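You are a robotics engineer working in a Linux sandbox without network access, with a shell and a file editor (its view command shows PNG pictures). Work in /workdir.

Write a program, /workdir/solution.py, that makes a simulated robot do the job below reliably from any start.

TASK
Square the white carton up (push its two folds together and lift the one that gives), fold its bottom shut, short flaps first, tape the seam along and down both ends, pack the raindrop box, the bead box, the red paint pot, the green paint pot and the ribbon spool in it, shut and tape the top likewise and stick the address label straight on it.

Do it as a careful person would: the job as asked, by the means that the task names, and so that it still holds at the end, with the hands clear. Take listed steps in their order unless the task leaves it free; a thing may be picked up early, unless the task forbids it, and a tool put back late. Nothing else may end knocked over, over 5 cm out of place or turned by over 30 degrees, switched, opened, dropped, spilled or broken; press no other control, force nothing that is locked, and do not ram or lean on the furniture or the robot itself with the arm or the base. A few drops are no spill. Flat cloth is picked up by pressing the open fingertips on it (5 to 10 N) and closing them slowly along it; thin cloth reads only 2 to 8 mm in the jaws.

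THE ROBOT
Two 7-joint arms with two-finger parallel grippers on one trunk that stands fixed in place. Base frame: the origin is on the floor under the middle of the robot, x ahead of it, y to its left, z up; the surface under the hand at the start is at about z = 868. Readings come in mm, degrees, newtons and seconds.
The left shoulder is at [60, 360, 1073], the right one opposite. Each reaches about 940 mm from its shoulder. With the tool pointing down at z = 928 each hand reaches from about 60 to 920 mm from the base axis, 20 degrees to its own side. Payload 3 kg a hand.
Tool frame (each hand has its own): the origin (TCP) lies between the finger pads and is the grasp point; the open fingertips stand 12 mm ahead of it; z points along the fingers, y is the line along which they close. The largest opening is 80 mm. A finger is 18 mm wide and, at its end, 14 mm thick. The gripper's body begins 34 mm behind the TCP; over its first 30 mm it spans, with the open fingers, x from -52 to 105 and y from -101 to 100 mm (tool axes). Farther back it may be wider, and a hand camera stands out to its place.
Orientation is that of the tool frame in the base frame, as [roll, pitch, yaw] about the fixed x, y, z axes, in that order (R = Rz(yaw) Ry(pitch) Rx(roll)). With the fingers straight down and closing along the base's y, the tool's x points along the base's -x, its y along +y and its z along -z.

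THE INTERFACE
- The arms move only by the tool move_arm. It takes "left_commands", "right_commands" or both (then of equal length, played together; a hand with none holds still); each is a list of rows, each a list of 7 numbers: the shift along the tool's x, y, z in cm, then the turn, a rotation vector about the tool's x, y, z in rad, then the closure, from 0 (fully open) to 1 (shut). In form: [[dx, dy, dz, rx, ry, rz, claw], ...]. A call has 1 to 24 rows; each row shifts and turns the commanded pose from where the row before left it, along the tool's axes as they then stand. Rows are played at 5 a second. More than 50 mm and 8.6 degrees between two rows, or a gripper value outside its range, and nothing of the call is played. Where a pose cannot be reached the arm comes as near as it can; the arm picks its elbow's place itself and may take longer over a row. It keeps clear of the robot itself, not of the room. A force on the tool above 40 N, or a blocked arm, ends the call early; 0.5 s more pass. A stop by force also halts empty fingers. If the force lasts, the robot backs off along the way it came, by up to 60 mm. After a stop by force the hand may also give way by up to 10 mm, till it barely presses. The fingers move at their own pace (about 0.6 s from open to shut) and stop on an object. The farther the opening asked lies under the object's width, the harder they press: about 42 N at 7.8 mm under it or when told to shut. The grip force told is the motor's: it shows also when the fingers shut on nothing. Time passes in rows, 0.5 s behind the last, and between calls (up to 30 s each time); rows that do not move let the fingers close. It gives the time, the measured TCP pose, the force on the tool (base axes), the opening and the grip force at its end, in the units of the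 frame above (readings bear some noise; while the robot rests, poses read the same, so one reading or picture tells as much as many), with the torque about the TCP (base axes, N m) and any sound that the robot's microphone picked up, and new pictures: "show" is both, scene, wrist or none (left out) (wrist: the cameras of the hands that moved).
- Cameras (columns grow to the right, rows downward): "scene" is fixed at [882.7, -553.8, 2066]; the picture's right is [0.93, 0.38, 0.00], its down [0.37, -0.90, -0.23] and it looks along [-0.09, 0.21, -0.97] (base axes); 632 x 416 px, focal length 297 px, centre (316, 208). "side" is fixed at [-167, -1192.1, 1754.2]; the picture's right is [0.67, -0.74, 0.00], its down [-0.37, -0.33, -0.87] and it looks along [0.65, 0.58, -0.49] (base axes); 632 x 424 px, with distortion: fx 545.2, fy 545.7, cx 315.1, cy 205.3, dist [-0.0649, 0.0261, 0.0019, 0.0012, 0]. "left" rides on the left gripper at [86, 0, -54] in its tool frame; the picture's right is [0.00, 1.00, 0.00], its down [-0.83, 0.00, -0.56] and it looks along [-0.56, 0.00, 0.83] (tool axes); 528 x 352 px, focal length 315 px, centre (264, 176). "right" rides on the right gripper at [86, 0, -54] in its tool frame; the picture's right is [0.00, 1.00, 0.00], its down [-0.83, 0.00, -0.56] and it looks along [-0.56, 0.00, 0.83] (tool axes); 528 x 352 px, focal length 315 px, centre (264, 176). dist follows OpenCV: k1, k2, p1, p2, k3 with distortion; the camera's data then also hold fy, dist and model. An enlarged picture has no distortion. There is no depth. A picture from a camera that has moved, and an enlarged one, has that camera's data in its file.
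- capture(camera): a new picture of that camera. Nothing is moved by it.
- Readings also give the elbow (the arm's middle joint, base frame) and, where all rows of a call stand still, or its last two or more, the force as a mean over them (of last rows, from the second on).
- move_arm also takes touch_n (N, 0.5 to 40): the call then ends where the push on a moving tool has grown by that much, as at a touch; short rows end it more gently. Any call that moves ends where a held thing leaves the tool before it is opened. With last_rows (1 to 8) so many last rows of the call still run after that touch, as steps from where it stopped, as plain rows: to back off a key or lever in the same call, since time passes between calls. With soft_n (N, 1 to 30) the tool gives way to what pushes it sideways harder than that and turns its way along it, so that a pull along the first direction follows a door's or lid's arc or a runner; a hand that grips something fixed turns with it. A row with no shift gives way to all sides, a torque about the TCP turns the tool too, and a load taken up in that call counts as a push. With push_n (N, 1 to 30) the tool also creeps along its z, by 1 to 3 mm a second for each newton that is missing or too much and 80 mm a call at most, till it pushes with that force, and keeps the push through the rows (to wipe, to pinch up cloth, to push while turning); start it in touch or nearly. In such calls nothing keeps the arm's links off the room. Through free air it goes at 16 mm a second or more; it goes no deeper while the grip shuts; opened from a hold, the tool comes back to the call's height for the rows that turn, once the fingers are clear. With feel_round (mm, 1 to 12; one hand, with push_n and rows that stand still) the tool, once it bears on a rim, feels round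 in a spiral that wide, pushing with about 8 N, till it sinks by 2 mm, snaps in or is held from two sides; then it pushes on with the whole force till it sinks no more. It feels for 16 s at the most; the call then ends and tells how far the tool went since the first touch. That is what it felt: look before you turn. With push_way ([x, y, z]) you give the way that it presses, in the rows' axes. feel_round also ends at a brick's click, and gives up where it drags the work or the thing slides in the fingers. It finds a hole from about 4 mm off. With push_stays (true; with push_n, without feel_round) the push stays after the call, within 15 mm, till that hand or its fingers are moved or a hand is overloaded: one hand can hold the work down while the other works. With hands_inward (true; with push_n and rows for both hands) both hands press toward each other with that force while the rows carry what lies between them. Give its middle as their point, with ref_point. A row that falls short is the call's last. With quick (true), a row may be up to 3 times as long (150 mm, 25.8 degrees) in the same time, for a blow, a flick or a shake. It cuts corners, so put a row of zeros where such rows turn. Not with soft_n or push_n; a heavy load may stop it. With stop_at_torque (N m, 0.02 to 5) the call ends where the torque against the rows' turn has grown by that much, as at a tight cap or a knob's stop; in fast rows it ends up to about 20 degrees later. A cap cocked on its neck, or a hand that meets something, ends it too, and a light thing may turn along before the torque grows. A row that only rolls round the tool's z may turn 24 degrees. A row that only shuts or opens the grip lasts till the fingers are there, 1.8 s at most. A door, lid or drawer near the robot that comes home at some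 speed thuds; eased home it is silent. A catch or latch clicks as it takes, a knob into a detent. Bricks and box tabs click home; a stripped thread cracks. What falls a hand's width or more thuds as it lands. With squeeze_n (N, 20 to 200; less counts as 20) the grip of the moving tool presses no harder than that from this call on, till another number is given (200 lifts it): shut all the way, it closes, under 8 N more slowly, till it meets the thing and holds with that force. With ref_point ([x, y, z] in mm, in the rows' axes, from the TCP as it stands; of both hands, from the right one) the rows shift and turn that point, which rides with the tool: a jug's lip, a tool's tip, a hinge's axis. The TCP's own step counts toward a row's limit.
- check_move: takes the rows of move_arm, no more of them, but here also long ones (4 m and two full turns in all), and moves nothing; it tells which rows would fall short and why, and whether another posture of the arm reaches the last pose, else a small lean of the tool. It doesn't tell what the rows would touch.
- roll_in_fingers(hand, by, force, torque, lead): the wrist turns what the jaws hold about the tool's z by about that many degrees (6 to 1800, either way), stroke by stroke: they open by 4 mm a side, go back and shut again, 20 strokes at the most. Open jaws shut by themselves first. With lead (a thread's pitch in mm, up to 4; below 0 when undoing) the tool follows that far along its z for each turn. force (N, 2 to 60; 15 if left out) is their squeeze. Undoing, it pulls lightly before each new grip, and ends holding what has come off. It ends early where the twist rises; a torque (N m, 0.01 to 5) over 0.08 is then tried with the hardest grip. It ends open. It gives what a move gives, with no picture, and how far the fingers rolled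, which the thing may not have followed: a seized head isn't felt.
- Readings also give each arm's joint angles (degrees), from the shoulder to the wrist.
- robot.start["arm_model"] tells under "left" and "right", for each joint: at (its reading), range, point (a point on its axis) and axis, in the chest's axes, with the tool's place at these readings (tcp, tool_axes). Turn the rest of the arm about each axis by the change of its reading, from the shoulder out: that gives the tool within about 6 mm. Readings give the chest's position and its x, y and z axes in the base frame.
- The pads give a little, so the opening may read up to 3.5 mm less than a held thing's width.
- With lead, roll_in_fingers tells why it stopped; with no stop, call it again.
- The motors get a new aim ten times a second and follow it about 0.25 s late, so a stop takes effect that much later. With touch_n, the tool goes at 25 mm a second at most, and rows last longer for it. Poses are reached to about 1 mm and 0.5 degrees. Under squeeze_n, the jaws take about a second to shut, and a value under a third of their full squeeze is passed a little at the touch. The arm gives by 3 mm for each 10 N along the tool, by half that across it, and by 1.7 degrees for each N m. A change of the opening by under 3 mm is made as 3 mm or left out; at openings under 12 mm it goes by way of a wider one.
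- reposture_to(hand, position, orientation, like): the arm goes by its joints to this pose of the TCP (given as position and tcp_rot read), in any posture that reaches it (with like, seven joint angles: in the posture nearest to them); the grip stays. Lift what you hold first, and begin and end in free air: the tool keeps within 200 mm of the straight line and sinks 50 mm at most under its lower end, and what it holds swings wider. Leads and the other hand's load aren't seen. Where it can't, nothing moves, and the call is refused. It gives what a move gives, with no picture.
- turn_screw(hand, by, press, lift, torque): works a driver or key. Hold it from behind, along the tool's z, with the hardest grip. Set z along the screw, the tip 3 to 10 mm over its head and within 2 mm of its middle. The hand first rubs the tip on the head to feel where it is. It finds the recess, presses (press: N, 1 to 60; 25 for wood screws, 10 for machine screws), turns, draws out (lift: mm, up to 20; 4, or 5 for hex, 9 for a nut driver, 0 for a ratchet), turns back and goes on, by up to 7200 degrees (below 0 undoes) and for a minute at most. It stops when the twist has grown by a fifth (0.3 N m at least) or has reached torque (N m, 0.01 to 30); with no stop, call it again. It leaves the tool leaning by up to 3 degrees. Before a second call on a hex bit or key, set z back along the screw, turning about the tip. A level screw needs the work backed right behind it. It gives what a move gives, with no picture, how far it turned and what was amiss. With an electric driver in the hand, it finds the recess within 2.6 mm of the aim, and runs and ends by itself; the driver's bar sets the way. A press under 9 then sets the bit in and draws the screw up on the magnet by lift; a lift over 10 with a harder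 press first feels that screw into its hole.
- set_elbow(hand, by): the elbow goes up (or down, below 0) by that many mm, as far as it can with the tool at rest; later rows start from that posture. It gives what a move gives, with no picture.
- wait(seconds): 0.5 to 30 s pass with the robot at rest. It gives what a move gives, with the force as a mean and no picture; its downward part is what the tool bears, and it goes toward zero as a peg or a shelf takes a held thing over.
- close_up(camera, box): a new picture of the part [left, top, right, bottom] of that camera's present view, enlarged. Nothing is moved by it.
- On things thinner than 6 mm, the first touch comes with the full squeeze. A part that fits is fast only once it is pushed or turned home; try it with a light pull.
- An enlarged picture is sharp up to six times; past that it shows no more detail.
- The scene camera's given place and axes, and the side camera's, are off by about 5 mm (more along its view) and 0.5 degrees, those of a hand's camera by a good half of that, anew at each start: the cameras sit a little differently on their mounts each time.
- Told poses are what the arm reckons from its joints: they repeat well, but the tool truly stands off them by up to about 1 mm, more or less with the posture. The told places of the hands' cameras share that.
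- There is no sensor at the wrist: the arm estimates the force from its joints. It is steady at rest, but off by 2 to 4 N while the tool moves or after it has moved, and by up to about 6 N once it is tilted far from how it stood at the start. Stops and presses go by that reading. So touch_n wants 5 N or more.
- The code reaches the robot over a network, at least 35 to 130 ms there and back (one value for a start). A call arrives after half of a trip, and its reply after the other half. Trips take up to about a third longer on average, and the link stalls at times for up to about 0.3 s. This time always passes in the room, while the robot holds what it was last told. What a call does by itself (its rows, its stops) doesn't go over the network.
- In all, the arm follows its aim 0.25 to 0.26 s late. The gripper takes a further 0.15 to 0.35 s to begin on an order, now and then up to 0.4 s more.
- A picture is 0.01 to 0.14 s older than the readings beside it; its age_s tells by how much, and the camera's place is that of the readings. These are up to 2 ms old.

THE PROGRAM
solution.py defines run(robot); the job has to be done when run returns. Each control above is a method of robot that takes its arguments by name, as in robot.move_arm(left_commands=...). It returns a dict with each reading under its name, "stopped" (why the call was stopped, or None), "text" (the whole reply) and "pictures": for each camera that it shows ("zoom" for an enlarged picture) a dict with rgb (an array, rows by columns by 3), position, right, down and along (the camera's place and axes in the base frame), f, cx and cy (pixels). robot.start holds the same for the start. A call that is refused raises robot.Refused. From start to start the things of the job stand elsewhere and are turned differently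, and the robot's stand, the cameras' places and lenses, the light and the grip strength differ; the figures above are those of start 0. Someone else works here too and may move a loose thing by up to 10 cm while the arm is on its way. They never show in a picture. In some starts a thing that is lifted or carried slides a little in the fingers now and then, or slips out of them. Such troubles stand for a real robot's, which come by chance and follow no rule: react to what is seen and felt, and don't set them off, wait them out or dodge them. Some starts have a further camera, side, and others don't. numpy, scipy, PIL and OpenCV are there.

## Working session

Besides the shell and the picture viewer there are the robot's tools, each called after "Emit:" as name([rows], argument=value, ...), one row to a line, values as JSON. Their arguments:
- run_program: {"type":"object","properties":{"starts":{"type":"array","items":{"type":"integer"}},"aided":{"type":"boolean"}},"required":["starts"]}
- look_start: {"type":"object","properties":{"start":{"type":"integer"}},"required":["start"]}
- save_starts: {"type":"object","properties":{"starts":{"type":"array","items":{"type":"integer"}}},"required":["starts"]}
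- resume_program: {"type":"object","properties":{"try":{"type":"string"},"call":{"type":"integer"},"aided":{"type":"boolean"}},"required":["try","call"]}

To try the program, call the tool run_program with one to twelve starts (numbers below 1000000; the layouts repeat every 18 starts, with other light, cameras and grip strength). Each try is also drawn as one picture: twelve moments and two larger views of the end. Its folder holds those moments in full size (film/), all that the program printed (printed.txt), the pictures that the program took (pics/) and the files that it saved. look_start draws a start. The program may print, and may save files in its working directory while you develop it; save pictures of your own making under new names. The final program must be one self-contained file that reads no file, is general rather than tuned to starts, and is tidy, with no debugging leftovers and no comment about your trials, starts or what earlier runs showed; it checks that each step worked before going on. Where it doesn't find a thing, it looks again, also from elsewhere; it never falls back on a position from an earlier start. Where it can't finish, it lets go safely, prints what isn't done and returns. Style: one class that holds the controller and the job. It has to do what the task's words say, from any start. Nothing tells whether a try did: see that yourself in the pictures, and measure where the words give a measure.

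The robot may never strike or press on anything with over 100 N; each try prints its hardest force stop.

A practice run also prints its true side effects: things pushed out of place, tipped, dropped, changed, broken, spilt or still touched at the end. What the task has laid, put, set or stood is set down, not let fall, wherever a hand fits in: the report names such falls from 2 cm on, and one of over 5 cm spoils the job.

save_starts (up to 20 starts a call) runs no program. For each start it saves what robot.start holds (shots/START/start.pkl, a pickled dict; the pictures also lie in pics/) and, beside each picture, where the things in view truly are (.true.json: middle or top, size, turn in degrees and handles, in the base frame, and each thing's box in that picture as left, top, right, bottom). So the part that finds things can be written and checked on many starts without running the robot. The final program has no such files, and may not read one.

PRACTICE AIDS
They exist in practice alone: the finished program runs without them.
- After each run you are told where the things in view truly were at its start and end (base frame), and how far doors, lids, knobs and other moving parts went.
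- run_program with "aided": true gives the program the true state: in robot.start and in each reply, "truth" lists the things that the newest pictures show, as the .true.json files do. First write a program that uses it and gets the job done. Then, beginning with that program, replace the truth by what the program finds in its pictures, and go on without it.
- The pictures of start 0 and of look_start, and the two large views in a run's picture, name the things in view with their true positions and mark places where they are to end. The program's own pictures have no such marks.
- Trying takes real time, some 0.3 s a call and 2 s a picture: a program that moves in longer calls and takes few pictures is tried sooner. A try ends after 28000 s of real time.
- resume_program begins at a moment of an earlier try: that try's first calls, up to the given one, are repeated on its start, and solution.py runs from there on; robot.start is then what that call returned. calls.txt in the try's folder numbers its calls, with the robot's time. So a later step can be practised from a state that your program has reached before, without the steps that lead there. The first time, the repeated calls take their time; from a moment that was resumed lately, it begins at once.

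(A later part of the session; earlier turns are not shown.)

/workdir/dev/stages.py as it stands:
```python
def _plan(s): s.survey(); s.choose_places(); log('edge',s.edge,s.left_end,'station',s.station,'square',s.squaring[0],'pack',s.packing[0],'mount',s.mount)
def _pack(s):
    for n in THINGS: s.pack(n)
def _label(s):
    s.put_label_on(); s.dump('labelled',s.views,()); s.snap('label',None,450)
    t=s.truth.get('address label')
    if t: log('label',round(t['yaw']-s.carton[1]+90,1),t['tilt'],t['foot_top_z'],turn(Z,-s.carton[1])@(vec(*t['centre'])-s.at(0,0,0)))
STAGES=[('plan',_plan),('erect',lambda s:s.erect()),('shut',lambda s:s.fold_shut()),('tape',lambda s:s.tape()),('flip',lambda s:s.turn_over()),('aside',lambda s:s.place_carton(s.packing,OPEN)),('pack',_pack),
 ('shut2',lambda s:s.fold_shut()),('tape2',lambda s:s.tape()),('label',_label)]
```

```bash
cd /workdir/dev; ls; wc -l head.py job.py job2.py see.py aid.py stages.py; cat head.py
```

```text
G
L
S
T
aid.bak
aid.py
b.py
bak
e1.py
e10.py
e11.py
e12.py
e13.py
e14.py
e15.py
e16.py
e17.py
e18.py
e19.py
e2.py
e3.py
e4.py
e5.py
e6.py
e7.py
e8.py
e9.py
gs.py
gs2.py
gun.py
gunmeas.py
handview.py
head.py
job.py
job2.py
kin.py
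lib.py
maps.py
mk.sh
ov.py
pv.py
see.py
sheet.py
st.py
stages.bak
stages.py
sub.py
v1.py
v2.py
v3.py
v4.py
v5.py
v6.py
v7.py
w1.py
w1b.py
w2.py
w3.py
  389 head.py
  582 job.py
  156 job2.py
  252 see.py
  122 aid.py
    9 stages.py
 1510 total
"""Makes up a flat carton, packs five things in it, tapes it shut and labels it.

Lengths are in mm, angles in degrees, forces in N, all in the robot's base frame unless
they go through `at`, which takes the standing carton's frame: origin on the bench under
its middle, x along the seam away from the robot, y to the left, z up.
"""
import contextlib
import itertools
import math
from types import SimpleNamespace

import cv2
import numpy as np
from scipy import ndimage, optimize
from scipy.spatial.transform import Rotation

X, Y, Z = np.eye(3)


def vec(*values):
    return np.array(values, float)


def norm(v):
    return float(np.linalg.norm(v))


def turn(axis, degrees):
    return Rotation.from_rotvec(axis * math.radians(degrees)).as_matrix()


def sincos(degrees):
    return math.sin(math.radians(degrees)), math.cos(math.radians(degrees))


def wrap(degrees, period=360):
    return (degrees + period / 2) % period - period / 2


def frame(z, x):
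    """Tool orientation with the fingers along z and the camera on the side of x."""
    return np.column_stack([x, np.cross(z, x), z])


def down(yaw=0):
    """Fingers straight down; at yaw 0 the camera is on the robot's side."""
    return turn(Z, yaw) @ frame(-Z, -X)


def outline(middle, yaw, x0, x1, y0, y1):
    """Corners, seen from above, of a rectangle that is given in a turned frame."""
    corners = np.array([[x0, y0], [x1, y0], [x1, y1], [x0, y1]], float)
    return corners @ turn(Z, yaw)[:2, :2].T + middle[:2]


def gap(a, b):
    """Room between two rectangles; below zero where they overlap."""
    sides = np.array([a[1] - a[0], a[3] - a[0], b[1] - b[0], b[3] - b[0]])
    sides /= np.linalg.norm(sides, axis=1, keepdims=True)
    pa, pb = a @ sides.T, b @ sides.T
    return float(np.maximum(pa.min(0) - pb.max(0), pb.min(0) - pa.max(0)).max())


def block(middle, yaw, box, z0, z1):
    """Corners of a block that stands on `outline(middle, yaw, *box)`."""
    return np.array([(*corner, z) for corner in outline(middle, yaw, *box) for z in (z0, z1)])


def drum(middle, radius, z0, z1):
    return np.array([(*(middle[:2] + radius * vec(*sincos(angle))), z)
                     for angle in range(0, 360, 18) for z in (z0, z1)])


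def project(view, points):
    seen = (points - view.eye) @ view.axes.T
    return seen[..., :2] / np.maximum(seen[..., 2:], 20) * view.focus + view.centre


def sample(view, image, points):
    """The image's values at a grid of points; zero outside it."""
    where = project(view, points).astype(np.float32)
    return cv2.remap(image, where[..., 0], where[..., 1], cv2.INTER_LINEAR)


def shade(view, colour):
    """From 0 to 1, how much each pixel has that colour."""
    red, blue, light = view.red, view.blue, view.light
    margins = {
        "white": lambda: (blue - red + 0.42, 0.25 - blue + red, 0.25 - abs(red), (light + 1.2) / 3),
        "paper": lambda: (blue - red + 0.42, 0.25 - blue + red, 0.25 - abs(red), (light + 0.3) / 3),
        "dark": lambda: (blue - red + 0.42, 0.25 - abs(red), (-0.55 - light) / 3),
        "wood": lambda: (red - 0.1, 0.45 - red, -0.15 - blue, (light + 0.9) / 3),
        "brown": lambda: (red - 0.1, 0.5 - red, -0.15 - blue, (-0.4 - light) / 2),
        "tape": lambda: (red - 0.2, -0.2 - blue),
        "blue": lambda: (blue - red - 0.45,),
        "green": lambda: (-0.1 - red, -0.15 - blue),
        "pink": lambda: (red - 0.2, blue - 0.04 * red, (light + 0.9) / 3),
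        "red": lambda: (red - 0.62 + 0.25 * light, blue + 0.5 * red, 0.04 * red - blue, (light + 1.2) / 3),
        "orange": lambda: (2 * (red - np.clip(0.39 - 0.35 * light, 0.3, 0.5)), -0.65 * red - blue,
                           blue + 1.8 * red, (light + 1) / 3)}[colour]()
    return np.clip(0.5 + 8 * np.minimum.reduce(margins), 0, 1) * view.free


def cover(views, scores, solids):
    """Sum and mean of the scores under the silhouettes of convex solids."""
    total, area = 0, 1
    for view, score in zip(views, scores):
        mask = np.zeros(score.shape, np.uint8)
        for solid in solids:
            cv2.fillConvexPoly(mask, cv2.convexHull((project(view, solid) * 16).astype(np.int32)), 1, shift=4)
        mask[FINGER_ROW:] = 0
        count = cv2.countNonZero(mask)
        total, area = total + cv2.mean(score, mask)[0] * count, area + count
    return total, total / area


def share(views, colour, solids):
    """How much of the solids' silhouettes has that colour."""
    return cover(views, [shade(view, colour) for view in views], solids)[1]


def fit(views, colours, shape, guesses, steps):
    """Parameters that lay the silhouettes of `shape` over the colours, given with their weights."""
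    scores = [np.minimum(sum(weight * shade(view, colour) for colour, weight in colours.items()), 2) - 1
              for view in views]

    def misfit(params):
        return -cover(views, scores, shape(params))[0]

    best = min((vec(*guess) for guess in guesses), key=misfit)
    for scale in (1, 0.5, 0.15):
        simplex = best + np.vstack([np.zeros(len(best)), np.diag(steps) * scale])
        best = optimize.minimize(misfit, best, method="Nelder-Mead", options={
            "initial_simplex": simplex, "xatol": 0.1, "fatol": 1, "maxfev": 60 * len(best), "adaptive": True}).x
    return best


BENCH = 868.0
HANDS = ("left", "right")
SIDE = {"left": 1, "right": -1}
SHOULDER = {"left": vec(60, 360, 1073), "right": vec(60, -360, 1073)}
POSTURE = [-12.0, -38.0, -4.0, 131.0, -3.0, 87.0, -16.0]    # joint angles of a parked arm
TIP = 12                # from the TCP to the fingertips
CAMERA = vec(86, 0, -54)                # a hand's camera in its tool frame
CAMERA_PITCH = 34                       # how far it looks across the fingers
PAD_CORNER = vec(3, 39.5, 14)           # what it sees of an open finger's black pad
FINGER_ROW = 254                        # below this row the fingers are in its picture

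HALF_LONG, HALF_WIDE = 118.5, 103.5     # the squared carton's outer faces from its middle
SHORT_HINGE, LONG_HINGE = 116.7, 101.7  # the flaps' hinges from its middle
FLAP = 100
FLAP_GRIP = 65                          # from a flap's hinge to the TCP, with the palm on its edge
TOP_UPTURNED, TOP_UPRIGHT = 192, 93.8   # height of the long flaps' hinges
FLOOR = 7.5                             # height of the upright carton's inside
OVER_FLAPS = BENCH + 244                # what hangs in the jaws there clears the open carton
LOWEST = 32                             # any lower over it, the wrist would bear on the flaps
PINCH = 157                             # height at which the lying tube is pinched
TURN_PINCH = 70                         # and the carton, from its bottom, to turn it over
OPEN, SPLAYED, AJAR = (0, 0, 0, 0), (-17, -17, 0, 0), (47, 47)     # flap angles, long ones first
FLAT = (-146, 146, -315, 115)           # the flat carton about its front wall's middle

GUN_GRIP = vec(-40, -17, 1)             # gun's frame: x to its nose, y to its roll's side
GUN_HAND = turn(Y, 15) @ down()         # leaning to the nose keeps both carton ends in reach
GUN_ROLLER = vec(142, -48, 0)
GUN_ROLL = vec(37, 11, 0)
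GUN_TOE = vec(147, -54, -29)
GUN_HANDLE = 22         # between the jaws
ON_END = HALF_LONG + 12                 # the roller's axle when it touches an end wall
ROLLING = 9             # the force on it
TAPE_END = 58           # how far the tape runs down each end
LABEL_PLACE = 51        # from the seam to the label's middle
LABEL_HEIGHT = 75       # on its feeder
LABEL, FEEDER = (-60, 60, -46, 46), (-37, 83, -60, 60)      # both about the label's middle

COLOURS = {"raindrop box": "blue", "bead box": "orange", "red paint pot": "red",
           "green paint pot": "green", "ribbon spool": "pink"}
# name: (width, length, height, round)
THINGS = {"raindrop box": (50, 80, 32, False), "bead box": (45, 60, 35, False),
          "red paint pot": (40, 40, 45, True), "green paint pot": (40, 40, 45, True),
          "ribbon spool": (48, 48, 26, True)}
# The hand fits only into the carton's middle, so the spool rides on the raindrop box.
# name: (TCP in the carton, its yaw, height under the thing, grasp's turn on it, its shift along it)
PACKED = {"raindrop box": ((0, -42), -90, 0, 0, 14), "bead box": ((0, 42), 90, 0, 90, 13),
          "red paint pot": ((24, 9), 45, 0, 0, 0), "green paint pot": ((-24, 9), 135, 0, 0, 0),
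          "ribbon spool": ((0, -42), -90, 32, 0, 0)}


def spare(hand, p, along=-Z):
    """How much farther the arm could stretch with its TCP at p and its fingers along that way."""
    wrist = p - 207 * along - SHOULDER[hand]
    ahead = float(wrist @ along)
    return 715 - math.hypot(ahead, norm(wrist - ahead * along) - 88)


def azimuth(hand, p):
    """The direction from that hand's shoulder to p."""
    arm = p - SHOULDER[hand]
    return math.degrees(math.atan2(arm[1], arm[0]))


class Stuck(Exception):
    """A step did not work and the job cannot go on."""


class Packer:
    def __init__(self, robot):
        self.robot = robot
        self.reply = robot.start
        self.aim = {hand: self.pose(hand) for hand in HANDS}
        self.opening = {hand: self.width(hand) for hand in HANDS}
        self.heard = ""
        self.mount = {hand: np.zeros(3) for hand in HANDS}      # the cameras' offsets
        self.wood = {hand: vec(190, 146, 94) for hand in HANDS}  # the bench's colour in them
        self.edge = None        # x of the bench's front edge
        self.left_end = None    # y up to which the bench is free of the brown box
        self.flat = None        # places are (point, yaw)
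        self.gun = None
        self.label = None
        self.things = {}        # those still on the bench
        self.squaring = None    # where the carton is squared up, taped and packed
        self.station = None
        self.packing = None
        self.carton = None
        self.top = None         # height of its long flaps' hinges
        self.flaps = OPEN       # angles of the flaps that stand up
        self.skew = 0           # how far it is out of square
        self.pinch_half = None  # from its middle to the fingertips, while it is pinched
        self.views = []         # the last pictures of it
        self.way_back = []      # for the tape gun, from where it is at work

    # ------------------------------------------------------------------ moving

    def pose(self, hand):
        angles = self.reply[hand + "_tcp_rot"]
        return (vec(*self.reply[hand + "_position"]),
                Rotation.from_euler("xyz", angles, degrees=True).as_matrix())

    def force(self, hand):
        return vec(*self.reply[hand + "_ft_force"])

    def width(self, hand):
        return self.reply[hand + "_gripper_width"]

    def holds(self, hand, span):
        return abs(self.width(hand) - span) < 5

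    def rows(self, ways, mm, deg):
        """Cuts way points (position, orientation, opening; None keeps) into rows."""
        now = {hand: (*self.aim[hand], self.opening[hand]) for hand in ways}
        rows = {hand: [] for hand in ways}
        ends = {hand: [] for hand in ways}
        for i in range(max(map(len, ways.values()))):
            legs = {}
            for hand, way in ways.items():
                asked = tuple(way[min(i, len(way) - 1)]) + (None, None)
                goal = tuple(old if new is None else new for old, new in zip(now[hand], asked))
                twist = Rotation.from_matrix(now[hand][1].T @ goal[1]).as_rotvec()
                legs[hand] = goal, goal[0] - now[hand][0], twist
            count = max(max(math.ceil(norm(shift) / mm - 1e-6), 1,
                            math.ceil(math.degrees(norm(twist)) / deg - 1e-6))
                        for _, shift, twist in legs.values())
            for hand, (goal, shift, twist) in legs.items():
                p, R, _ = now[hand]
                for _ in range(count):
                    step = R.T @ shift / count / 10
                    rows[hand].append([*map(float, step), *map(float, twist / count),
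                                       float(np.clip(1 - goal[2] / 80, 0, 1))])
                    p, R = p + shift / count, R @ Rotation.from_rotvec(twist / count).as_matrix()
                    ends[hand].append((p, R, goal[2]))
                now[hand] = goal
        return rows, ends

    def move(self, mm=40, deg=8, options=None, **ways):
        """Leads one hand or both through way points; tells whether they got there."""
        rows, ends = self.rows(ways, mm, deg)
        count = len(next(iter(rows.values())))
        for first in range(0, count, 24):
            commands = {hand + "_commands": rows[hand][first:first + 24] for hand in ways}
            self.reply = self.robot.move_arm(**commands, **(options or {}))
            self.heard += self.reply.get("heard") or ""
            failed = bool(self.reply["stopped"]) or "short by" in self.reply["text"]
            for hand in ways:
                p, R, self.opening[hand] = ends[hand][min(first + 24, count) - 1]
                self.aim[hand] = self.pose(hand) if failed else (p, R)
            if failed:
                return False
        return True

    def must(self, mm=40, deg=8, **ways):
        if not self.move(mm, deg, **ways):
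            raise Stuck(self.reply["stopped"] or "a place is out of reach")

    def attempt(self, *steps):
        """Tells whether the steps went through."""
        try:
            for step in steps:
                step()
        except (Stuck, self.robot.Refused) as trouble:
            print("Setback:", trouble)
            return False
        return True

    def shift(self, mm=40, **steps):
        self.must(mm, **{hand: [(self.aim[hand][0] + step,)] for hand, step in steps.items()})

    def rise(self, hand, z):
        """Straight up to that height, as far as the arm reaches."""
        p = self.aim[hand][0]
        if p[2] < z - 10:
            self.move(mm=25, **{hand: [(vec(p[0], p[1], z),)]})

    def settle(self, *hands):
        """In free air: takes the measured poses as the commanded ones."""
        for hand in hands:
            self.aim[hand] = self.pose(hand)

    def jaws(self, hand, opening):
        self.must(**{hand: [(None, None, opening)] * 4})

    def feel(self, hand, way, newtons, limit, step=1.5):
        """Creeps along `way` till the push has grown by `newtons`; tells how far it went."""
        before, gone = self.force(hand), 0
        while gone < limit:
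            self.shift(**{hand: way * step})
            gone += step
            if (before - self.force(hand)) @ way >= newtons:
                return gone
        return None

    def heading(self, hand):
        """Yaw of a hand that points down, unwound by the wrist's last joint."""
        p, R = self.aim[hand]
        wound = azimuth(hand, p) + SIDE[hand] * self.reply[hand + "_joint angles"][6]
        return wound + wrap(math.degrees(math.atan2(-R[0, 1], R[1, 1])) - wound)

    def unwound(self, hand, p, yaw):
        """The same yaw within the wrist's range at p, and the room left to its ends."""
        middle = azimuth(hand, p) - SIDE[hand] * 45
        return middle + wrap(yaw - middle), 164 - abs(wrap(yaw - middle))

    def swing(self, hand, p, yaw, opening=None):
        """Way points to p, with the fingers down, turning the way that the wrist can."""
        start, first = self.aim[hand][0], self.heading(hand)
        last = self.unwound(hand, p, yaw)[0]
        parts = max(1, math.ceil(abs(last - first) / 75))
        return [(start + (p - start) * k / parts, down(first + (last - first) * k / parts), opening)
                for k in range(1, parts + 1)]

    def in_reach(self, hand, p):
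        """p, or a point nearer the shoulder that the hand reaches with its fingers down."""
        back = (SHOULDER[hand] - p) * vec(1, 1, 0)
        return next(q for q in (p + back * k for k in np.arange(0, 1, 0.01)) if spare(hand, q) > 8)

    def park(self, *hands):
        """Takes hands that are clear of things up and aside, into a plain posture."""
        homes = {hand: vec(380, 480 * SIDE[hand], 1230) for hand in hands}
        homes = {hand: home for hand, home in homes.items() if norm(self.aim[hand][0] - home) > 5}
        for hand in homes:
            self.rise(hand, 1160)
        if homes:
            self.move(mm=48, **{hand: self.swing(hand, home, 0) for hand, home in homes.items()})
        for hand, home in homes.items():
            if np.abs(vec(*self.reply[hand + "_joint angles"]) - POSTURE).max() > 15:
                with contextlib.suppress(self.robot.Refused):
                    self.reply = self.robot.reposture_to(
                        hand=hand, position=home.tolist(), orientation=[180.0, 0.0, 180.0], like=POSTURE)
                self.settle(hand)

    def withdraw(self):
        """After a setback: sets down what is pinched between the hands, draws them back and parks them."""
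        self.settle(*HANDS)
        if self.pinch_half:
            sink = self.aim["left"][0][2] - BENCH - TURN_PINCH
            self.move(mm=10, options={"touch_n": 6}, **{hand: [(self.aim[hand][0] - sink * Z,)] for hand in HANDS})
            self.pinch_half = None
        for hand in HANDS:
            p, R = self.aim[hand]
            self.move(mm=15, **{hand: [(None, None, max(self.opening[hand], 20))] * 3 + [(p - 60 * R[:, 2],)]})
        self.park(*HANDS)

    def at(self, x, y, z, R=None, opening=None, back=0):
        """Way point in the carton's frame, z from the long flaps' hinges."""
        middle, yaw = self.carton
        M = turn(Z, yaw)
        p = vec(middle[0], middle[1], BENCH + self.top) + M @ vec(x, y, z)
        if R is None:
            return p
        return p - back * (M @ R)[:, 2], M @ R, opening
```

```bash
cd /workdir/dev; cat job.py
```

```text
    # ---------------------------------------------------------------- planning

    def feeder_outline(self):
        return outline(*self.label, -60, 82, -61, 61)

    def thing_outline(self, name):
        width, length = THINGS[name][:2]
        return outline(*self.things[name], -length / 2, length / 2, -width / 2, width / 2)

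    def choose_places(self):
        """Where the carton is squared up, taped and packed, clear of the rest and in reach."""
        feeder = self.feeder_outline()
        roll = self.gun[0] + turn(Z, self.gun[1]) @ GUN_ROLL
        behind_gun = outline(vec(self.edge + 385, roll[1]), 0, 0, 200, -300, 150)

        def station(x, y):
            """Turned so that the right arm is neither folded up at one end nor stretched at the other."""
            return vec(x, y, BENCH), 10 + (580 - x) / 10 + (y + 190) / 25

        def room(place):
            middle, yaw = place
            body = outline(middle, yaw, -HALF_LONG, HALF_LONG, -HALF_WIDE, HALF_WIDE)
            return min(body[:, 0].min() - self.edge + 10,
                       gap(body, feeder) - 20,
                       gap(outline(middle, yaw, 0, 200, -35, 35), feeder) - 10,
                       gap(outline(middle, yaw, 100, 260, -280, 0), behind_gun),
                       body[:, 1].min() - roll[1] - 260,
                       spare("left", middle + turn(Z, yaw) @ vec(40, LONG_HINGE, 300)) - 10,
                       middle[0] - 520, 652 - middle[0], 25) - abs(middle[1] + 200) / 50

        self.station = max((station(x, y) for x in range(510, 670, 4) for y in range(-290, -60, 5)), key=room)
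        y = self.station[0][1]

        def rightmost(x, z, least):
            """The farthest place to the right, from `least` on, that the left hand has in reach."""
            return next(y for y in np.arange(least, 300, 5) if spare("left", vec(x, y, BENCH + z)) > 15)

        x = self.edge + 112
        self.packing = vec(x, rightmost(x + 43, 245, y), BENCH), 90
        x = self.edge + 100
        self.squaring = vec(x, rightmost(x, 190, roll[1] + 142 - FLAT[2] + 135) - 135, BENCH), 0

    # ------------------------------------------------------------ small things

    def hand_room(self, p, yaw, opening, obstacles):
        """Room round a hand that points down with its TCP at p; obstacles: (outline, top)."""
        reach = opening / 2
        parts = [((-9, 9, reach, reach + 15), -TIP), ((-9, 9, -reach - 15, -reach), -TIP),
                 ((-11, 11, -reach - 26, reach + 26), 14), ((-20, 20, -101, 101), 34),
                 ((20, 52, -17, 17), 43), ((-110, -20, -13, 13), 48), ((-56, 56, -56, 56), 105)]
        return min([gap(outline(p, yaw, *box), shape) for box, height in parts
                    for shape, top in obstacles if top + 3 > p[2] + height], default=99)

    def obstacles(self, but=None):
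        found = [(outline(*self.label, *box), BENCH + LABEL_HEIGHT + 2) for box in (FEEDER, LABEL)]
        found.append((outline(vec(self.edge, self.left_end - 6), 0, 0, 500, 0, 400), BENCH + 250))
        found += [(self.thing_outline(name), BENCH + THINGS[name][2])
                  for name in self.things if name != but]
        if self.carton is not None:
            found.append((outline(*self.carton, -HALF_LONG, HALF_LONG, -HALF_WIDE, HALF_WIDE),
                          BENCH + 200))
        return found

    def grasp(self, name, by, packing):
        """TCP, yaw and the thing's width between the jaws, with the hand turned `by` on it."""
        width, length, height, is_round = THINGS[name]
        middle, lie = self.things[name]
        under, _, off_centre = PACKED[name][2:] if packing else (LOWEST, 0, 0)
        p = middle - turn(Z, lie + by) @ X * off_centre
        p[2] = BENCH + max(height - 9, 17, LOWEST - under)
        return p, lie + by, width if is_round or by % 180 == 0 else length

    def choose_grasp(self, name, hands, packing):
        """The roomiest grasp: its room, the hand and its turn on the thing."""
        width, length, _, is_round = THINGS[name]
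        obstacles = self.obstacles(but=name)

        def rated(hand, by):
            p, yaw, span = self.grasp(name, by, packing)
            room = self.hand_room(p, yaw, span + 16, obstacles)
            return min(room, 14) + self.comfort(hand, p, yaw) - (0 if span == width else 5), room, hand, by

        turns = range(PACKED[name][3] if packing else 0, 360, 10 if is_round else 180 if packing or length > 70 else 90)
        return max(rated(hand, by) for hand in hands for by in turns)[1:]

    def comfort(self, hand, p, yaw):
        """Falls as a hand that points down nears the end of its reach or of its wrist's range."""
        return (min(spare(hand, p + 110 * Z) - 10, 0) / 2 + min(self.unwound(hand, p, yaw)[1] - 40, 0) / 3
                - abs(wrap(yaw)) / 200 - norm(p - SHOULDER[hand]) / 200)

    def drag(self, hand, start, yaw, end, end_yaw, opening):
        """Slides a thing along the bench under the fingertips, which bear on its top at `start`."""
        self.must(**{hand: self.swing(hand, start + 120 * Z, yaw, opening) + [(start + (TIP + 6) * Z,)]})
        if self.feel(hand, -Z, 8, 16, step=1) is not None:
            self.must(mm=10, deg=2, **{hand: [(vec(end[0], end[1], self.aim[hand][0][2]), down(end_yaw))]})
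        self.shift(**{hand: 100 * Z})

    def drag_clear(self, name, hands, packing):
        """Slides a thing to where the hand has room to grip it."""
        (middle, lie), obstacles = self.things[name], self.obstacles(but=name)

        def worth(step):
            gaps = []
            for part in (0.5, 1):
                self.things[name] = middle + part * step, lie
                gaps += [gap(self.thing_outline(name), shape) for shape, _ in obstacles]
            return (min(self.choose_grasp(name, hands, packing)[0], 14) + 2 * min(*gaps, 10) - norm(step) / 50
                    + min(middle[0] + step[0] - self.edge - 55, 0))

        step = max((turn(Z, way) @ X * far for way in range(0, 360, 30) for far in (30, 55, 80)), key=worth)
        self.things[name] = middle + step, lie
        top = middle + THINGS[name][2] * Z
        _, hand, yaw = max((min(self.hand_room(p + 4 * Z, yaw, 8, obstacles) for p in (top, top + step)) / 4
                            + self.comfort(hand, top, yaw), hand, yaw) for hand in hands for yaw in range(0, 360, 15))
        self.drag(hand, top, yaw, top + step, yaw, 8)

    def take(self, name, hands, clear, packing=False):
        """Picks a thing up to the height `clear`; tells the hand, the grasp and the thing's width in it."""
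        for _ in range(8):
            room, hand, by = self.choose_grasp(name, hands, packing)
            self.park(*(other for other in HANDS if other != hand))
            p, yaw, span = self.grasp(name, by, packing)
            above = self.in_reach(hand, vec(p[0], p[1], clear))
            self.move(**{hand: self.swing(hand, above, yaw, span + 16) + [(p + 80 * Z,)] * 3})
            (middle, lie), found = self.things[name], self.see_thing(name, [self.view(hand)], self.around(name, 120))
            if found:
                self.things[name] = found[0], 0 if THINGS[name][3] else lie + wrap(found[1] - lie, 180)
            if found and norm(found[0] - middle) < 15 and abs(self.things[name][1] - lie) < 15:
                self.settle(hand)
                if room < 3:
                    self.drag_clear(name, (hand,), packing)
                else:
                    p, yaw, _ = self.grasp(name, by, packing)
                    self.move(**{hand: [(p + 55 * Z, down(yaw))]})
                    if self.move(mm=12, options={"touch_n": 12}, **{hand: [(p,)]}):
                        self.jaws(hand, span - 9)
                        self.move(mm=20, **{hand: [(p + 90 * Z,), (above,)]})
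                        if self.holds(hand, span):
                            return hand, p, yaw, span
                        self.move(**{hand: [(p + 90 * Z,)]})
                        self.move(mm=12, options={"touch_n": 6}, **{hand: [(p,)]})
                        self.jaws(hand, 80)
            self.move(**{hand: [(vec(*self.aim[hand][0][:2], p[2] + 90),), (above,)]})
            if not found:
                self.find_thing(name, hand)
        raise Stuck(f"could not pick up the {name}")

    def set_down(self, hand, p, span):
        """Lowers what the hand holds to p, or till it bears, and lets go."""
        self.must(mm=20, **{hand: [(p + 14 * Z,)]})
        self.feel(hand, -Z, 3, 15, step=2.5)
        self.jaws(hand, min(span + 10, 80))

    def free_spot(self, name, hand, span, zones):
        """Where, and with which yaw, a hand can leave a thing for the left one to pick up again."""
        obstacles = self.obstacles(but=name)
        length = sum(THINGS[name][:2]) - span

        def worth(place):
            p, yaw = vec(place[0], place[1], BENCH + 20), place[2]
            shape = outline(p, yaw, -length / 2, length / 2, -span / 2, span / 2)
            return (min(min(gap(shape, other) for other, _ in obstacles), 40)
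                    + 2 * min(self.hand_room(p, yaw, span + 16, obstacles), 15) + 4 * self.comfort(hand, p, yaw)
                    + 5 * min(spare("left", p + 215 * Z) - 10, 0) + 5 * min(gap(shape, zones[0]) - 10, 0)
                    - 25 * (min(gap(shape, zone) for zone in zones) < 8) - abs(place[1] - 150) / 50)

        x, y, yaw = max(itertools.product(np.arange(55, 300, 20) + self.edge, np.arange(-100, self.left_end - 115, 20),
                                          (0, 90, 180, -90)), key=worth)
        return vec(x, y, BENCH), yaw

    def clear_bench(self):
        """Moves the things that lie where the carton is to be worked on, or out of reach."""
        zones = [outline(*self.flat, -160, 160, -330, 130), outline(*self.squaring, -170, 170, -340, 165),
                 outline(*self.station, -175, 230, -200, 175), outline(*self.packing, -140, 175, -125, 125),
                 outline(vec(self.edge + 120, self.station[0][1]), 0, -170, 170, -170, 170)]
        for name in sorted(self.things, key=lambda n: -self.things[n][0][1]):
            for _ in range(3):
                if (min(gap(self.thing_outline(name), zone) for zone in zones) > 0
                        and spare("left", self.things[name][0] + 135 * Z) > 5):
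                    break
                hand, p, _, span = self.take(name, HANDS, BENCH + 125)
                spot, yaw = self.free_spot(name, hand, span, zones)
                if self.move(**{hand: self.swing(hand, spot + 125 * Z, yaw)}) or self.holds(hand, span):
                    self.attempt(lambda: self.set_down(hand, vec(*self.aim[hand][0][:2], p[2]), span))
                self.things[name] = vec(*self.aim[hand][0][:2], BENCH), yaw + (0 if span == THINGS[name][0] else 90)
                self.rise(hand, BENCH + 135)
                self.find_thing(name, hand)
        self.park(*HANDS)

    # ------------------------------------------------------------- squaring up

    def slide_flat(self):
        """Slides the flat carton under the fingertips to where both hands reach its folds."""
        goal = self.squaring[0]
        for _ in range(5):
            self.find_flat()
            middle, yaw = self.flat
            if norm((middle - goal)[:2]) < 12 and abs(yaw) < 2.5:
                return
            spot = vec(0, -100, 16)
            self.drag("right", middle + turn(Z, yaw) @ spot, yaw, goal + spot, 0, 80)
            self.flat = goal, 0
        raise Stuck("could not slide the flat carton into place")

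    def square_up(self):
        """Pushes the folds together, lifts the right one, and takes the tube between the hands."""
        middle, yaw = self.flat
        M = turn(Z, yaw)

        def at(y, z, R=None, opening=None):
            return vec(middle[0], middle[1], BENCH) + M @ vec(0, y, z), None if R is None else M @ R, opening

        straddle = turn(X, 10) @ down()
        self.must(left=self.swing("left", at(FLAT[3] + 20, 130)[0], yaw - 90, 40))
        self.must(right=self.swing("right", at(FLAT[2] + 26, 130)[0], yaw, 80) + [(None,)] * 2)
        if not self.stayed(self.flat, self.flat_shape, "white", *HANDS):
            raise Stuck("the flat carton has moved")
        self.must(mm=20, left=[at(FLAT[3] + 20, 60), at(FLAT[3] + 20, 15.5)],
                  right=[at(FLAT[2] + 26, 60, straddle), at(FLAT[2] + 26, 23.2)])
        if not self.squeeze(M @ Y, 24, 32):
            raise Stuck("the flat carton's folds were not felt")
        touch = {hand: (M.T @ (self.pose(hand)[0] - middle))[1] for hand in HANDS}
        give = {hand: (M.T @ (self.aim[hand][0] - middle))[1] - touch[hand] for hand in HANDS}

        def lift(*angles):
            """From 64 degrees on the wall bears on the left hand's housing, which goes along."""
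            ways = {"left": [], "right": []}
            for angle in angles:
                s, c = sincos(angle)
                share = np.interp(angle, (10, 20, 50, 70), (1, 0.6, 0.3, 0.1))
                lean = np.interp(angle, (10, 55), (0, 10))
                along = 76 * (vec(*sincos(max(angle, 64))) - sincos(64))
                ways["left"].append(at(touch["left"] + share * give["left"] + lean * 0.3 - along[1],
                                       15.5 + lean * 0.4 + along[0], turn(X, -lean) @ down(-90)))
                ways["right"].append(at(touch["right"] + share * give["right"] + 200 * (1 - c),
                                        16 + 200 * s - min(angle / 20, 2)))
            self.must(mm=8, **ways)

        lift(5, 10)
        lift(20, 30, 40, 50)
        lift(60, 70)
        lift(80, 86)
        if self.feel("right", -Z, 6, 14, step=1) is None:
            raise Stuck("the carton did not come up")
        wall = touch["right"] - 37 + 190
        far = wall + 2 * HALF_LONG
        self.must(mm=10, left=[at(far + 65, 40)])
        self.must(left=[at(far + 110, 190, down(-90)), at(far + 125, 190, down(), 62),
                        at(far + 50, PINCH, frame(-Y, -X))])
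        self.must(mm=8, left=[at(far + TIP + 1, PINCH)])

        def swung(tilt, opening, z):
            """The right hand turns level while its outer finger keeps the wall up."""
            R = turn(X, tilt) @ down()
            corner = R @ vec(0, -opening / 2, TIP)
            return at(wall - 1 - corner[1] - max(tilt - 90, 0) / 4, z - corner[2], R, opening)

        self.must(mm=8, deg=5, right=[swung(*pose) for pose in (
            (25, 70, 191), (45, 45, 190), (70, 28, 190), (97, 28, 190), (97, 14, 188), (97, 0, 186),
            (97, 0, 186), (90, 0, 186), (90, 20, 167), (90, 40, 147), (90, 62, PINCH - 31), (90, 62, PINCH - 31))])
        if not self.squeeze(M @ Y, 7, 14):
            raise Stuck("the squared carton was not felt between the hands")

    def squeeze(self, across, newtons, limit):
        """Brings the hands together till they press with that force."""
        def push():
            return (self.force("left") - self.force("right")) @ across / 2
< truncated lines 268-305 >
...s top flaps, and bends it past square once so that it stays."""
        middle, self.pinch_half = self.pinch_middle()
        goal = vec(self.edge + 120, self.station[0][1], BENCH)
        held = goal + vec(PINCH - HALF_WIDE, 0, 146 + 9)
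        self.carry(vec(middle[0], middle[1], held[2] + 110), self.flat[1], -90)
        self.carry(held + 110 * Z, 0, 0)
        self.carry(held, 0, 0)
        bends = [sincos(angle) for angle in (10, 20, 30, 40, 30, 20, 10, 0)]
        self.must(mm=15, **{hand: [(self.aim[hand][0] + SHORT_HINGE * vec((side - 1) * s, side * (c - 1), 0),)
                                   for s, c in bends] for hand, side in SIDE.items()})
        self.lower_pinched(Y)
        self.carton, self.top = (goal, 90), TOP_UPTURNED

    def erect(self):
        for _ in range(3):
            self.clear_bench()
            self.slide_flat()
            if self.attempt(self.square_up):
                self.stand_up()
                return
            self.withdraw()
        raise Stuck("could not square the carton up")

    def flap_grip(self, hand, splay=0, skew=0, lift=0, back=0):
        """Way point for jaws round that hand's long flap, bent outward by `splay`."""
        side = SIDE[hand]
        (s, c), (ahead, aside) = sincos(splay), sincos(skew)
        return self.at(side * (55 - LONG_HINGE * ahead), side * (LONG_HINGE * aside + FLAP_GRIP * s),
                       FLAP_GRIP * c + lift, turn(X, -side * splay) @ down(-90 - 90 * side), back=back)

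    def grip_flaps(self):
        """Takes both long flaps. The palms bear on their edges first, so that the carton stays."""
        splay, skew = -self.flaps[0], self.skew
        for hand in HANDS:
            above = self.flap_grip(hand, splay, skew, back=68)
            self.must(**{hand: self.swing(hand, above[0], self.carton[1] - 90 - 90 * SIDE[hand], 44) + [above]})
            self.must(mm=15, **{hand: [self.flap_grip(hand, splay, skew, back=4)]})
        if all(self.feel(hand, self.aim[hand][1][:, 2], 3, 10) for hand in HANDS):
            self.must(**{hand: [(None, None, 0)] * 5 for hand in HANDS})
        if not all(1.5 < self.width(hand) < 8 for hand in HANDS):
            raise Stuck("a long flap is not in the jaws")

    def place_carton(self, place, flaps):
        """Carries the open carton there by its long flaps, squares it, and bends them as asked."""
        for _ in range(6):
            self.find_carton()
            middle, yaw = self.carton
            if (norm(middle - place[0]) < 12 and abs(yaw - place[1]) < 5 and abs(self.skew) < 5
                    and self.flaps == flaps):
                return
            if not self.attempt(self.grip_flaps):
                self.withdraw()
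                continue
            if not self.attempt(lambda: self.carry_by_flaps(place, flaps)):
                self.carton = vec(*self.pinch_middle()[0][:2], BENCH), self.heading("right")
            self.must(**{hand: [(None, None, 44)] * 4 for hand in HANDS})
            for hand in HANDS[::-1]:
                self.shift(**{hand: -75 * self.aim[hand][1][:, 2]})
                self.park(hand)
        raise Stuck("could not set the carton square in its place")

    def carry_by_flaps(self, place, flaps):
        (middle, yaw), splay = self.carton, -self.flaps[0]
        ways = {hand: [self.flap_grip(hand, splay, self.skew, 12)] for hand in HANDS}
        for k in np.linspace(0, 1, 10)[1:]:
            self.carton = middle + (place[0] - middle) * k ** 2, yaw + (place[1] - yaw) * k
            for hand in HANDS:
                ways[hand].append(self.flap_grip(hand, splay, self.skew * (1 - k), 12))
        self.must(mm=15, deg=4, **ways)
        if self.top == TOP_UPTURNED and self.flaps == OPEN:
            self.train_creases()
        self.must(mm=4, **{hand: [self.flap_grip(hand, splay, lift=-1)] for hand in HANDS})
        if self.flaps != flaps:
            self.must(deg=7, **{hand: [self.flap_grip(hand, angle, lift=-1) for angle in (13, 26, 40, 28, 17)]
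                                for hand in HANDS})
            self.flaps = flaps

    def train_creases(self):
        """Folds the tube nearly flat the other way, after which it springs back to square."""
        poses = [(splay, 0) for splay in (9, 18, 26)] + [(26, skew) for skew in range(16, 81, 16)]
        self.must(mm=15, deg=5, **{hand: [self.flap_grip(hand, *pose, 12) for pose in poses + poses[-2::-1] + [(0, 0)]]
                                   for hand in HANDS})

    # ----------------------------------------------------------------- folding

    def on_long_flap(self, hand, angle, x, radius=72, off=0, tilt=None):
        """Way point for shut fingers on the outside of that hand's long flap."""
        side = SIDE[hand]
        s, c = sincos(angle)
        R = turn(X, -side * (90 - (np.clip(angle, 10, 55) if tilt is None else tilt))) @ down()
        return self.at(x, side * (LONG_HINGE - radius * s + (4 + off) * c),
                       radius * c + (4 + off) * s, R, 0, back=TIP)

    def fold_short_flaps(self):
        """Bears on each short flap's edge, so that the carton stays, and leads it in; holds both."""
        R = turn(X, 20) @ down(-90)

        self.must(right=self.swing("right", self.at(-90, -90, 145), self.carton[1] - 90, 0))
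        for end in (-1, 1)[len(OPEN) - len(self.flaps):]:
            def on_edge(angle, lift):
                """The hand leans back to reach the far flap while that is upright."""
                s, c = sincos(angle)
                lean = turn(Y, min(angle - 45, 0) / 4 if end > 0 else 0)
                return self.at(end * (SHORT_HINGE + 4 - (FLAP + 2) * s), 0, FLAP * c + lift, lean @ R, 0, back=TIP)

            self.must(mm=25, right=[on_edge(0, 20), on_edge(0, 3)])
            gone = self.feel("right", -Z, 3, 9, step=1)
            if gone is None:
                raise Stuck("a short flap was not felt")
            self.must(mm=9, right=[on_edge(angle, 3 - gone) for angle in (10, 20, 30, 45, 60, 75, 90, 103)])
            self.must(mm=20, right=[on_edge(angle, lift) for angle, lift in ((80, 0), (60, 0), (45, 5), (45, 50))])
            self.flaps = self.flaps[:-1]
        self.flaps = AJAR
        self.must(right=[self.at(0, 0, 115, R, 80, back=TIP)] * 3 + [self.at(0, 0, 80, R, back=TIP)])
        self.must(mm=8, right=[self.at(0, 0, 40, R, back=TIP), self.at(0, 0, 10, R, 56, back=TIP),
                               self.at(0, 2, 0, turn(X, 28) @ down(-90), back=TIP)])

    def fold_long_flaps(self):
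        """Folds the left long flap over the short ones while they are held, then the right."""
        def flap(hand, angles, **how):
            return [self.on_long_flap(hand, angle, -64 if hand == "left" else 20, **how) for angle in angles]

        start = flap("left", [-20], off=50)[0]
        self.must(left=[(start[0] + 130 * Z, start[1], 0), start] + flap("left", [-20], off=10))
        self.press(left=flap("left", (0, 15, 30, 45, 60)))
        R = turn(X, 28) @ down(-90)
        self.must(mm=15, right=[self.at(0, -30, 70, R), self.at(0, -50, 160, R, 0)])
        self.press(left=flap("left", (75, 90)))
        start = flap("right", [-20], off=50)[0]
        self.must(right=[self.at(0, -200, 170, turn(X, 28) @ down()), (start[0] + 60 * Z, start[1])]
                  + flap("right", [-20], off=10))
        self.press(right=flap("right", (0, 20, 40, 60, 75, 90), radius=60))
        self.must(mm=10, left=flap("left", (75, 60)) + flap("left", [40], off=80),
                  right=flap("right", (75, 60), radius=60) + flap("right", [40], off=80))

    def press(self, **ways):
        """Goes through way points one by one, as far as the other arm allows, and gives up where a flap resists."""
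        (hand, way), = ways.items()
        before = self.force(hand)
        for point in way:
            self.move(mm=8, **{hand: [point]})
            if self.reply["stopped"] or norm(self.force(hand) - before) > 22:
                raise Stuck("a flap is jammed")

    def fold_shut(self):
        self.place_carton(self.station, SPLAYED)
        for _ in range(3):
            folded = self.attempt(self.fold_short_flaps, self.fold_long_flaps)
            if not folded:
                self.withdraw()
            angles = self.find_carton()
            if folded and min(angles) > 30:
                return
        raise Stuck("could not fold the flaps in")

    # ------------------------------------------------------------------ taping

    def hold_flaps(self):
        """The left hand presses both long flaps flat at the seam's near end."""
        R = turn(Y, -30) @ down()
        self.must(left=[self.at(-85, 0, 130, R, 80, back=TIP)] * 3 + [self.at(-85, 0, 82, R, 80, back=TIP)])
        self.must(mm=8, left=[self.at(-85, 0, z, R, opening, back=TIP)
                              for z, opening in ((60, 75), (40, 56), (20, 46), (8, 44), (0.5, 44))])

    def take_gun(self):
        for _ in range(4):
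            self.find_gun()
            middle, yaw = self.gun
            p = middle + turn(Z, yaw) @ GUN_GRIP
            self.must(right=self.swing("right", p + 110 * Z, yaw, 52) + [(p + 60 * Z, turn(Z, yaw) @ GUN_HAND)] * 3)
            if (self.stayed(self.gun, self.gun_shape, "red", "right")
                    and self.move(mm=15, options={"touch_n": 10}, right=[(p,)])):
                self.jaws("right", 0)
                if self.holds("right", GUN_HANDLE):
                    return
                self.jaws("right", 52)
            self.shift(right=120 * Z)
            self.settle("right")
        raise Stuck("could not pick up the tape gun")

    def gun_tipping(self, place):
        """Way from lying to nearly upright with the nose on the bench; level, it would sag in the jaws."""
        middle, yaw = place
        start, end = middle + turn(Z, yaw) @ GUN_GRIP, vec(self.edge + 20, self.station[0][1] - 300, 0)
        way = []
        for k in np.linspace(0, 1, 9):
            G = turn(Z, yaw + (-5 - yaw) * k) @ turn(Y, 45 * k) @ turn(X, 60 * k)
            p = start + (end - start) * k
            p[2] = BENCH + (G @ (GUN_GRIP - GUN_TOE))[2]
            way.append((p, G @ GUN_HAND))
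        return way

    def roller_at(self, x, z, slope, y=0):
        """Way point that puts the gun's roller there; at slope 90 its nose points down.

        Beside the carton the gun is turned to the right, or its handle would meet the forearm."""
        s, c = sincos(slope)
        nose, roll = vec(c, 0, -s), vec(s, 0, c)
        G = turn(Z, (self.carton[1] + 5) * y / 270) @ np.column_stack([nose, roll, np.cross(nose, roll)])
        return self.at(*(vec(x, y, z) + G @ (GUN_GRIP - GUN_ROLLER)), G @ GUN_HAND, 0)

    def roll_on_end(self, end, first, last, slope):
        """Feels for an end wall and rolls along it. The gun twists in the jaws, so pressing takes a growing lead."""
        lead = float(np.interp(self.reply["right_grip_force"], (22, 42), (15, 10))) * (1 if end > 0 else 0.7)
        self.must(mm=10, right=[self.roller_at(end * (ON_END + 4), first, slope)])
        gone = self.feel("right", turn(Z, self.carton[1]) @ X * -end, 5, 12) or 12
        self.must(mm=8, right=[self.roller_at(end * (ON_END + 4 - gone - lead), last, slope)])

    def roll_on_top(self, stops, z, free):
        """Rolls along the seam with an even force; tells the roller's last height."""
        for x in stops:
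            self.must(mm=10, right=[self.roller_at(x, z, 86)])
            z += 0.2 * float(np.clip(self.force("right")[2] - free[2] - ROLLING, -6, 6))
        return z

    def roll_tape(self):
        """Up the far end, along the seam, down the near end, and off."""
        far, near = ON_END, -ON_END
        beside = [self.roller_at(-20, -20, 45, y=-270), self.roller_at(70, 30, 65, y=-150)]
        behind = [self.roller_at(far + 10, 26, 72), self.roller_at(far + 10, 0, 78),
                  self.roller_at(far + 10, -TAPE_END, 84)]
        self.must(mm=25, deg=5, right=self.gun_tipping(self.gun))
        self.way_back = beside[::-1]
        self.must(mm=25, deg=5, right=beside + behind[:1])
        self.way_back = (beside + behind[:2])[::-1]
        self.must(mm=20, right=behind[1:] + [self.roller_at(far + 5, -TAPE_END, 90)])
        free = self.force("right")
        self.heard = ""
        self.roll_on_end(1, -TAPE_END, 0, 91)
        if "rip" not in self.heard:
            raise Stuck("the tape does not stick")
        self.heard = ""
        self.must(mm=8, right=[self.roller_at(far, 2, 90), self.roller_at(far - 3, 20, 86),
                               self.roller_at(HALF_LONG - 11, 20, 86)])
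        self.way_back = [self.roller_at(40, 45, 80)] + beside[::-1]
        gone = self.feel("right", -Z, ROLLING - 2, 16, step=1)
        if gone is None:
            raise Stuck("the tape gun did not meet the carton's top")
        z = self.roll_on_top((HALF_LONG - 16, 85, 55, 20, -20), 20 - gone, free)
        self.shift(left=15 * Z)
        self.must(left=[self.at(-90, 100, 50, turn(Y, -30) @ down(), 0),
                        self.on_long_flap("left", 90, 0, 30, off=20, tilt=45),
                        self.on_long_flap("left", 90, 0, 30, off=4, tilt=45)])
        self.feel("left", -Z, 18, 14)
        z = self.roll_on_top((-24, -55, -85, -HALF_LONG + 10), z, free)
        self.must(mm=10, deg=6, right=[self.roller_at(-HALF_LONG, z + 6, 86), self.roller_at(near + 3, z + 6, 40),
                                       self.roller_at(near - 6, 8, 30), self.roller_at(near - 6, -4, 27)])
        whole = "snap" not in self.heard
        off = self.roller_at(near - 105, -TAPE_END + 15, 78)
        self.way_back = [off, self.roller_at(-200, -20, 70, y=-150), self.roller_at(-90, -20, 45, y=-270)]
        self.roll_on_end(-1, -16, -TAPE_END, 27)
        self.must(mm=6, deg=4, right=[self.roller_at(near - 4, -TAPE_END, 30), self.roller_at(near - 5, -TAPE_END, 50)])
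        self.must(mm=20, right=[off])
        if not whole:
            raise Stuck("the tape parted")

    def tape(self):
        """Tapes the seam and puts the gun back; if the gun slips out, it is picked up where it fell."""
        home = None
        for _ in range(3):
            self.find_gun()
            self.hold_flaps()
            self.take_gun()
            home, self.way_back = home or self.gun, []
            rolled = self.attempt(self.roll_tape)
            for point in self.way_back + self.gun_tipping(home)[::-1]:
                if self.holds("right", GUN_HANDLE):
                    self.move(mm=25, deg=5, right=[point])
            dropped = not self.holds("right", GUN_HANDLE)
            self.move(right=[(None, None, 52)] * 4 + [(self.aim["right"][0] + 120 * Z,)])
            self.move(left=[(self.aim["left"][0] + 80 * Z,)])
            self.flaps = ()
            self.find_carton()
            if rolled and not dropped and self.tape_shows():
                return
            self.flaps = AJAR
            self.find_carton()
        raise Stuck("could not tape the seam")
```

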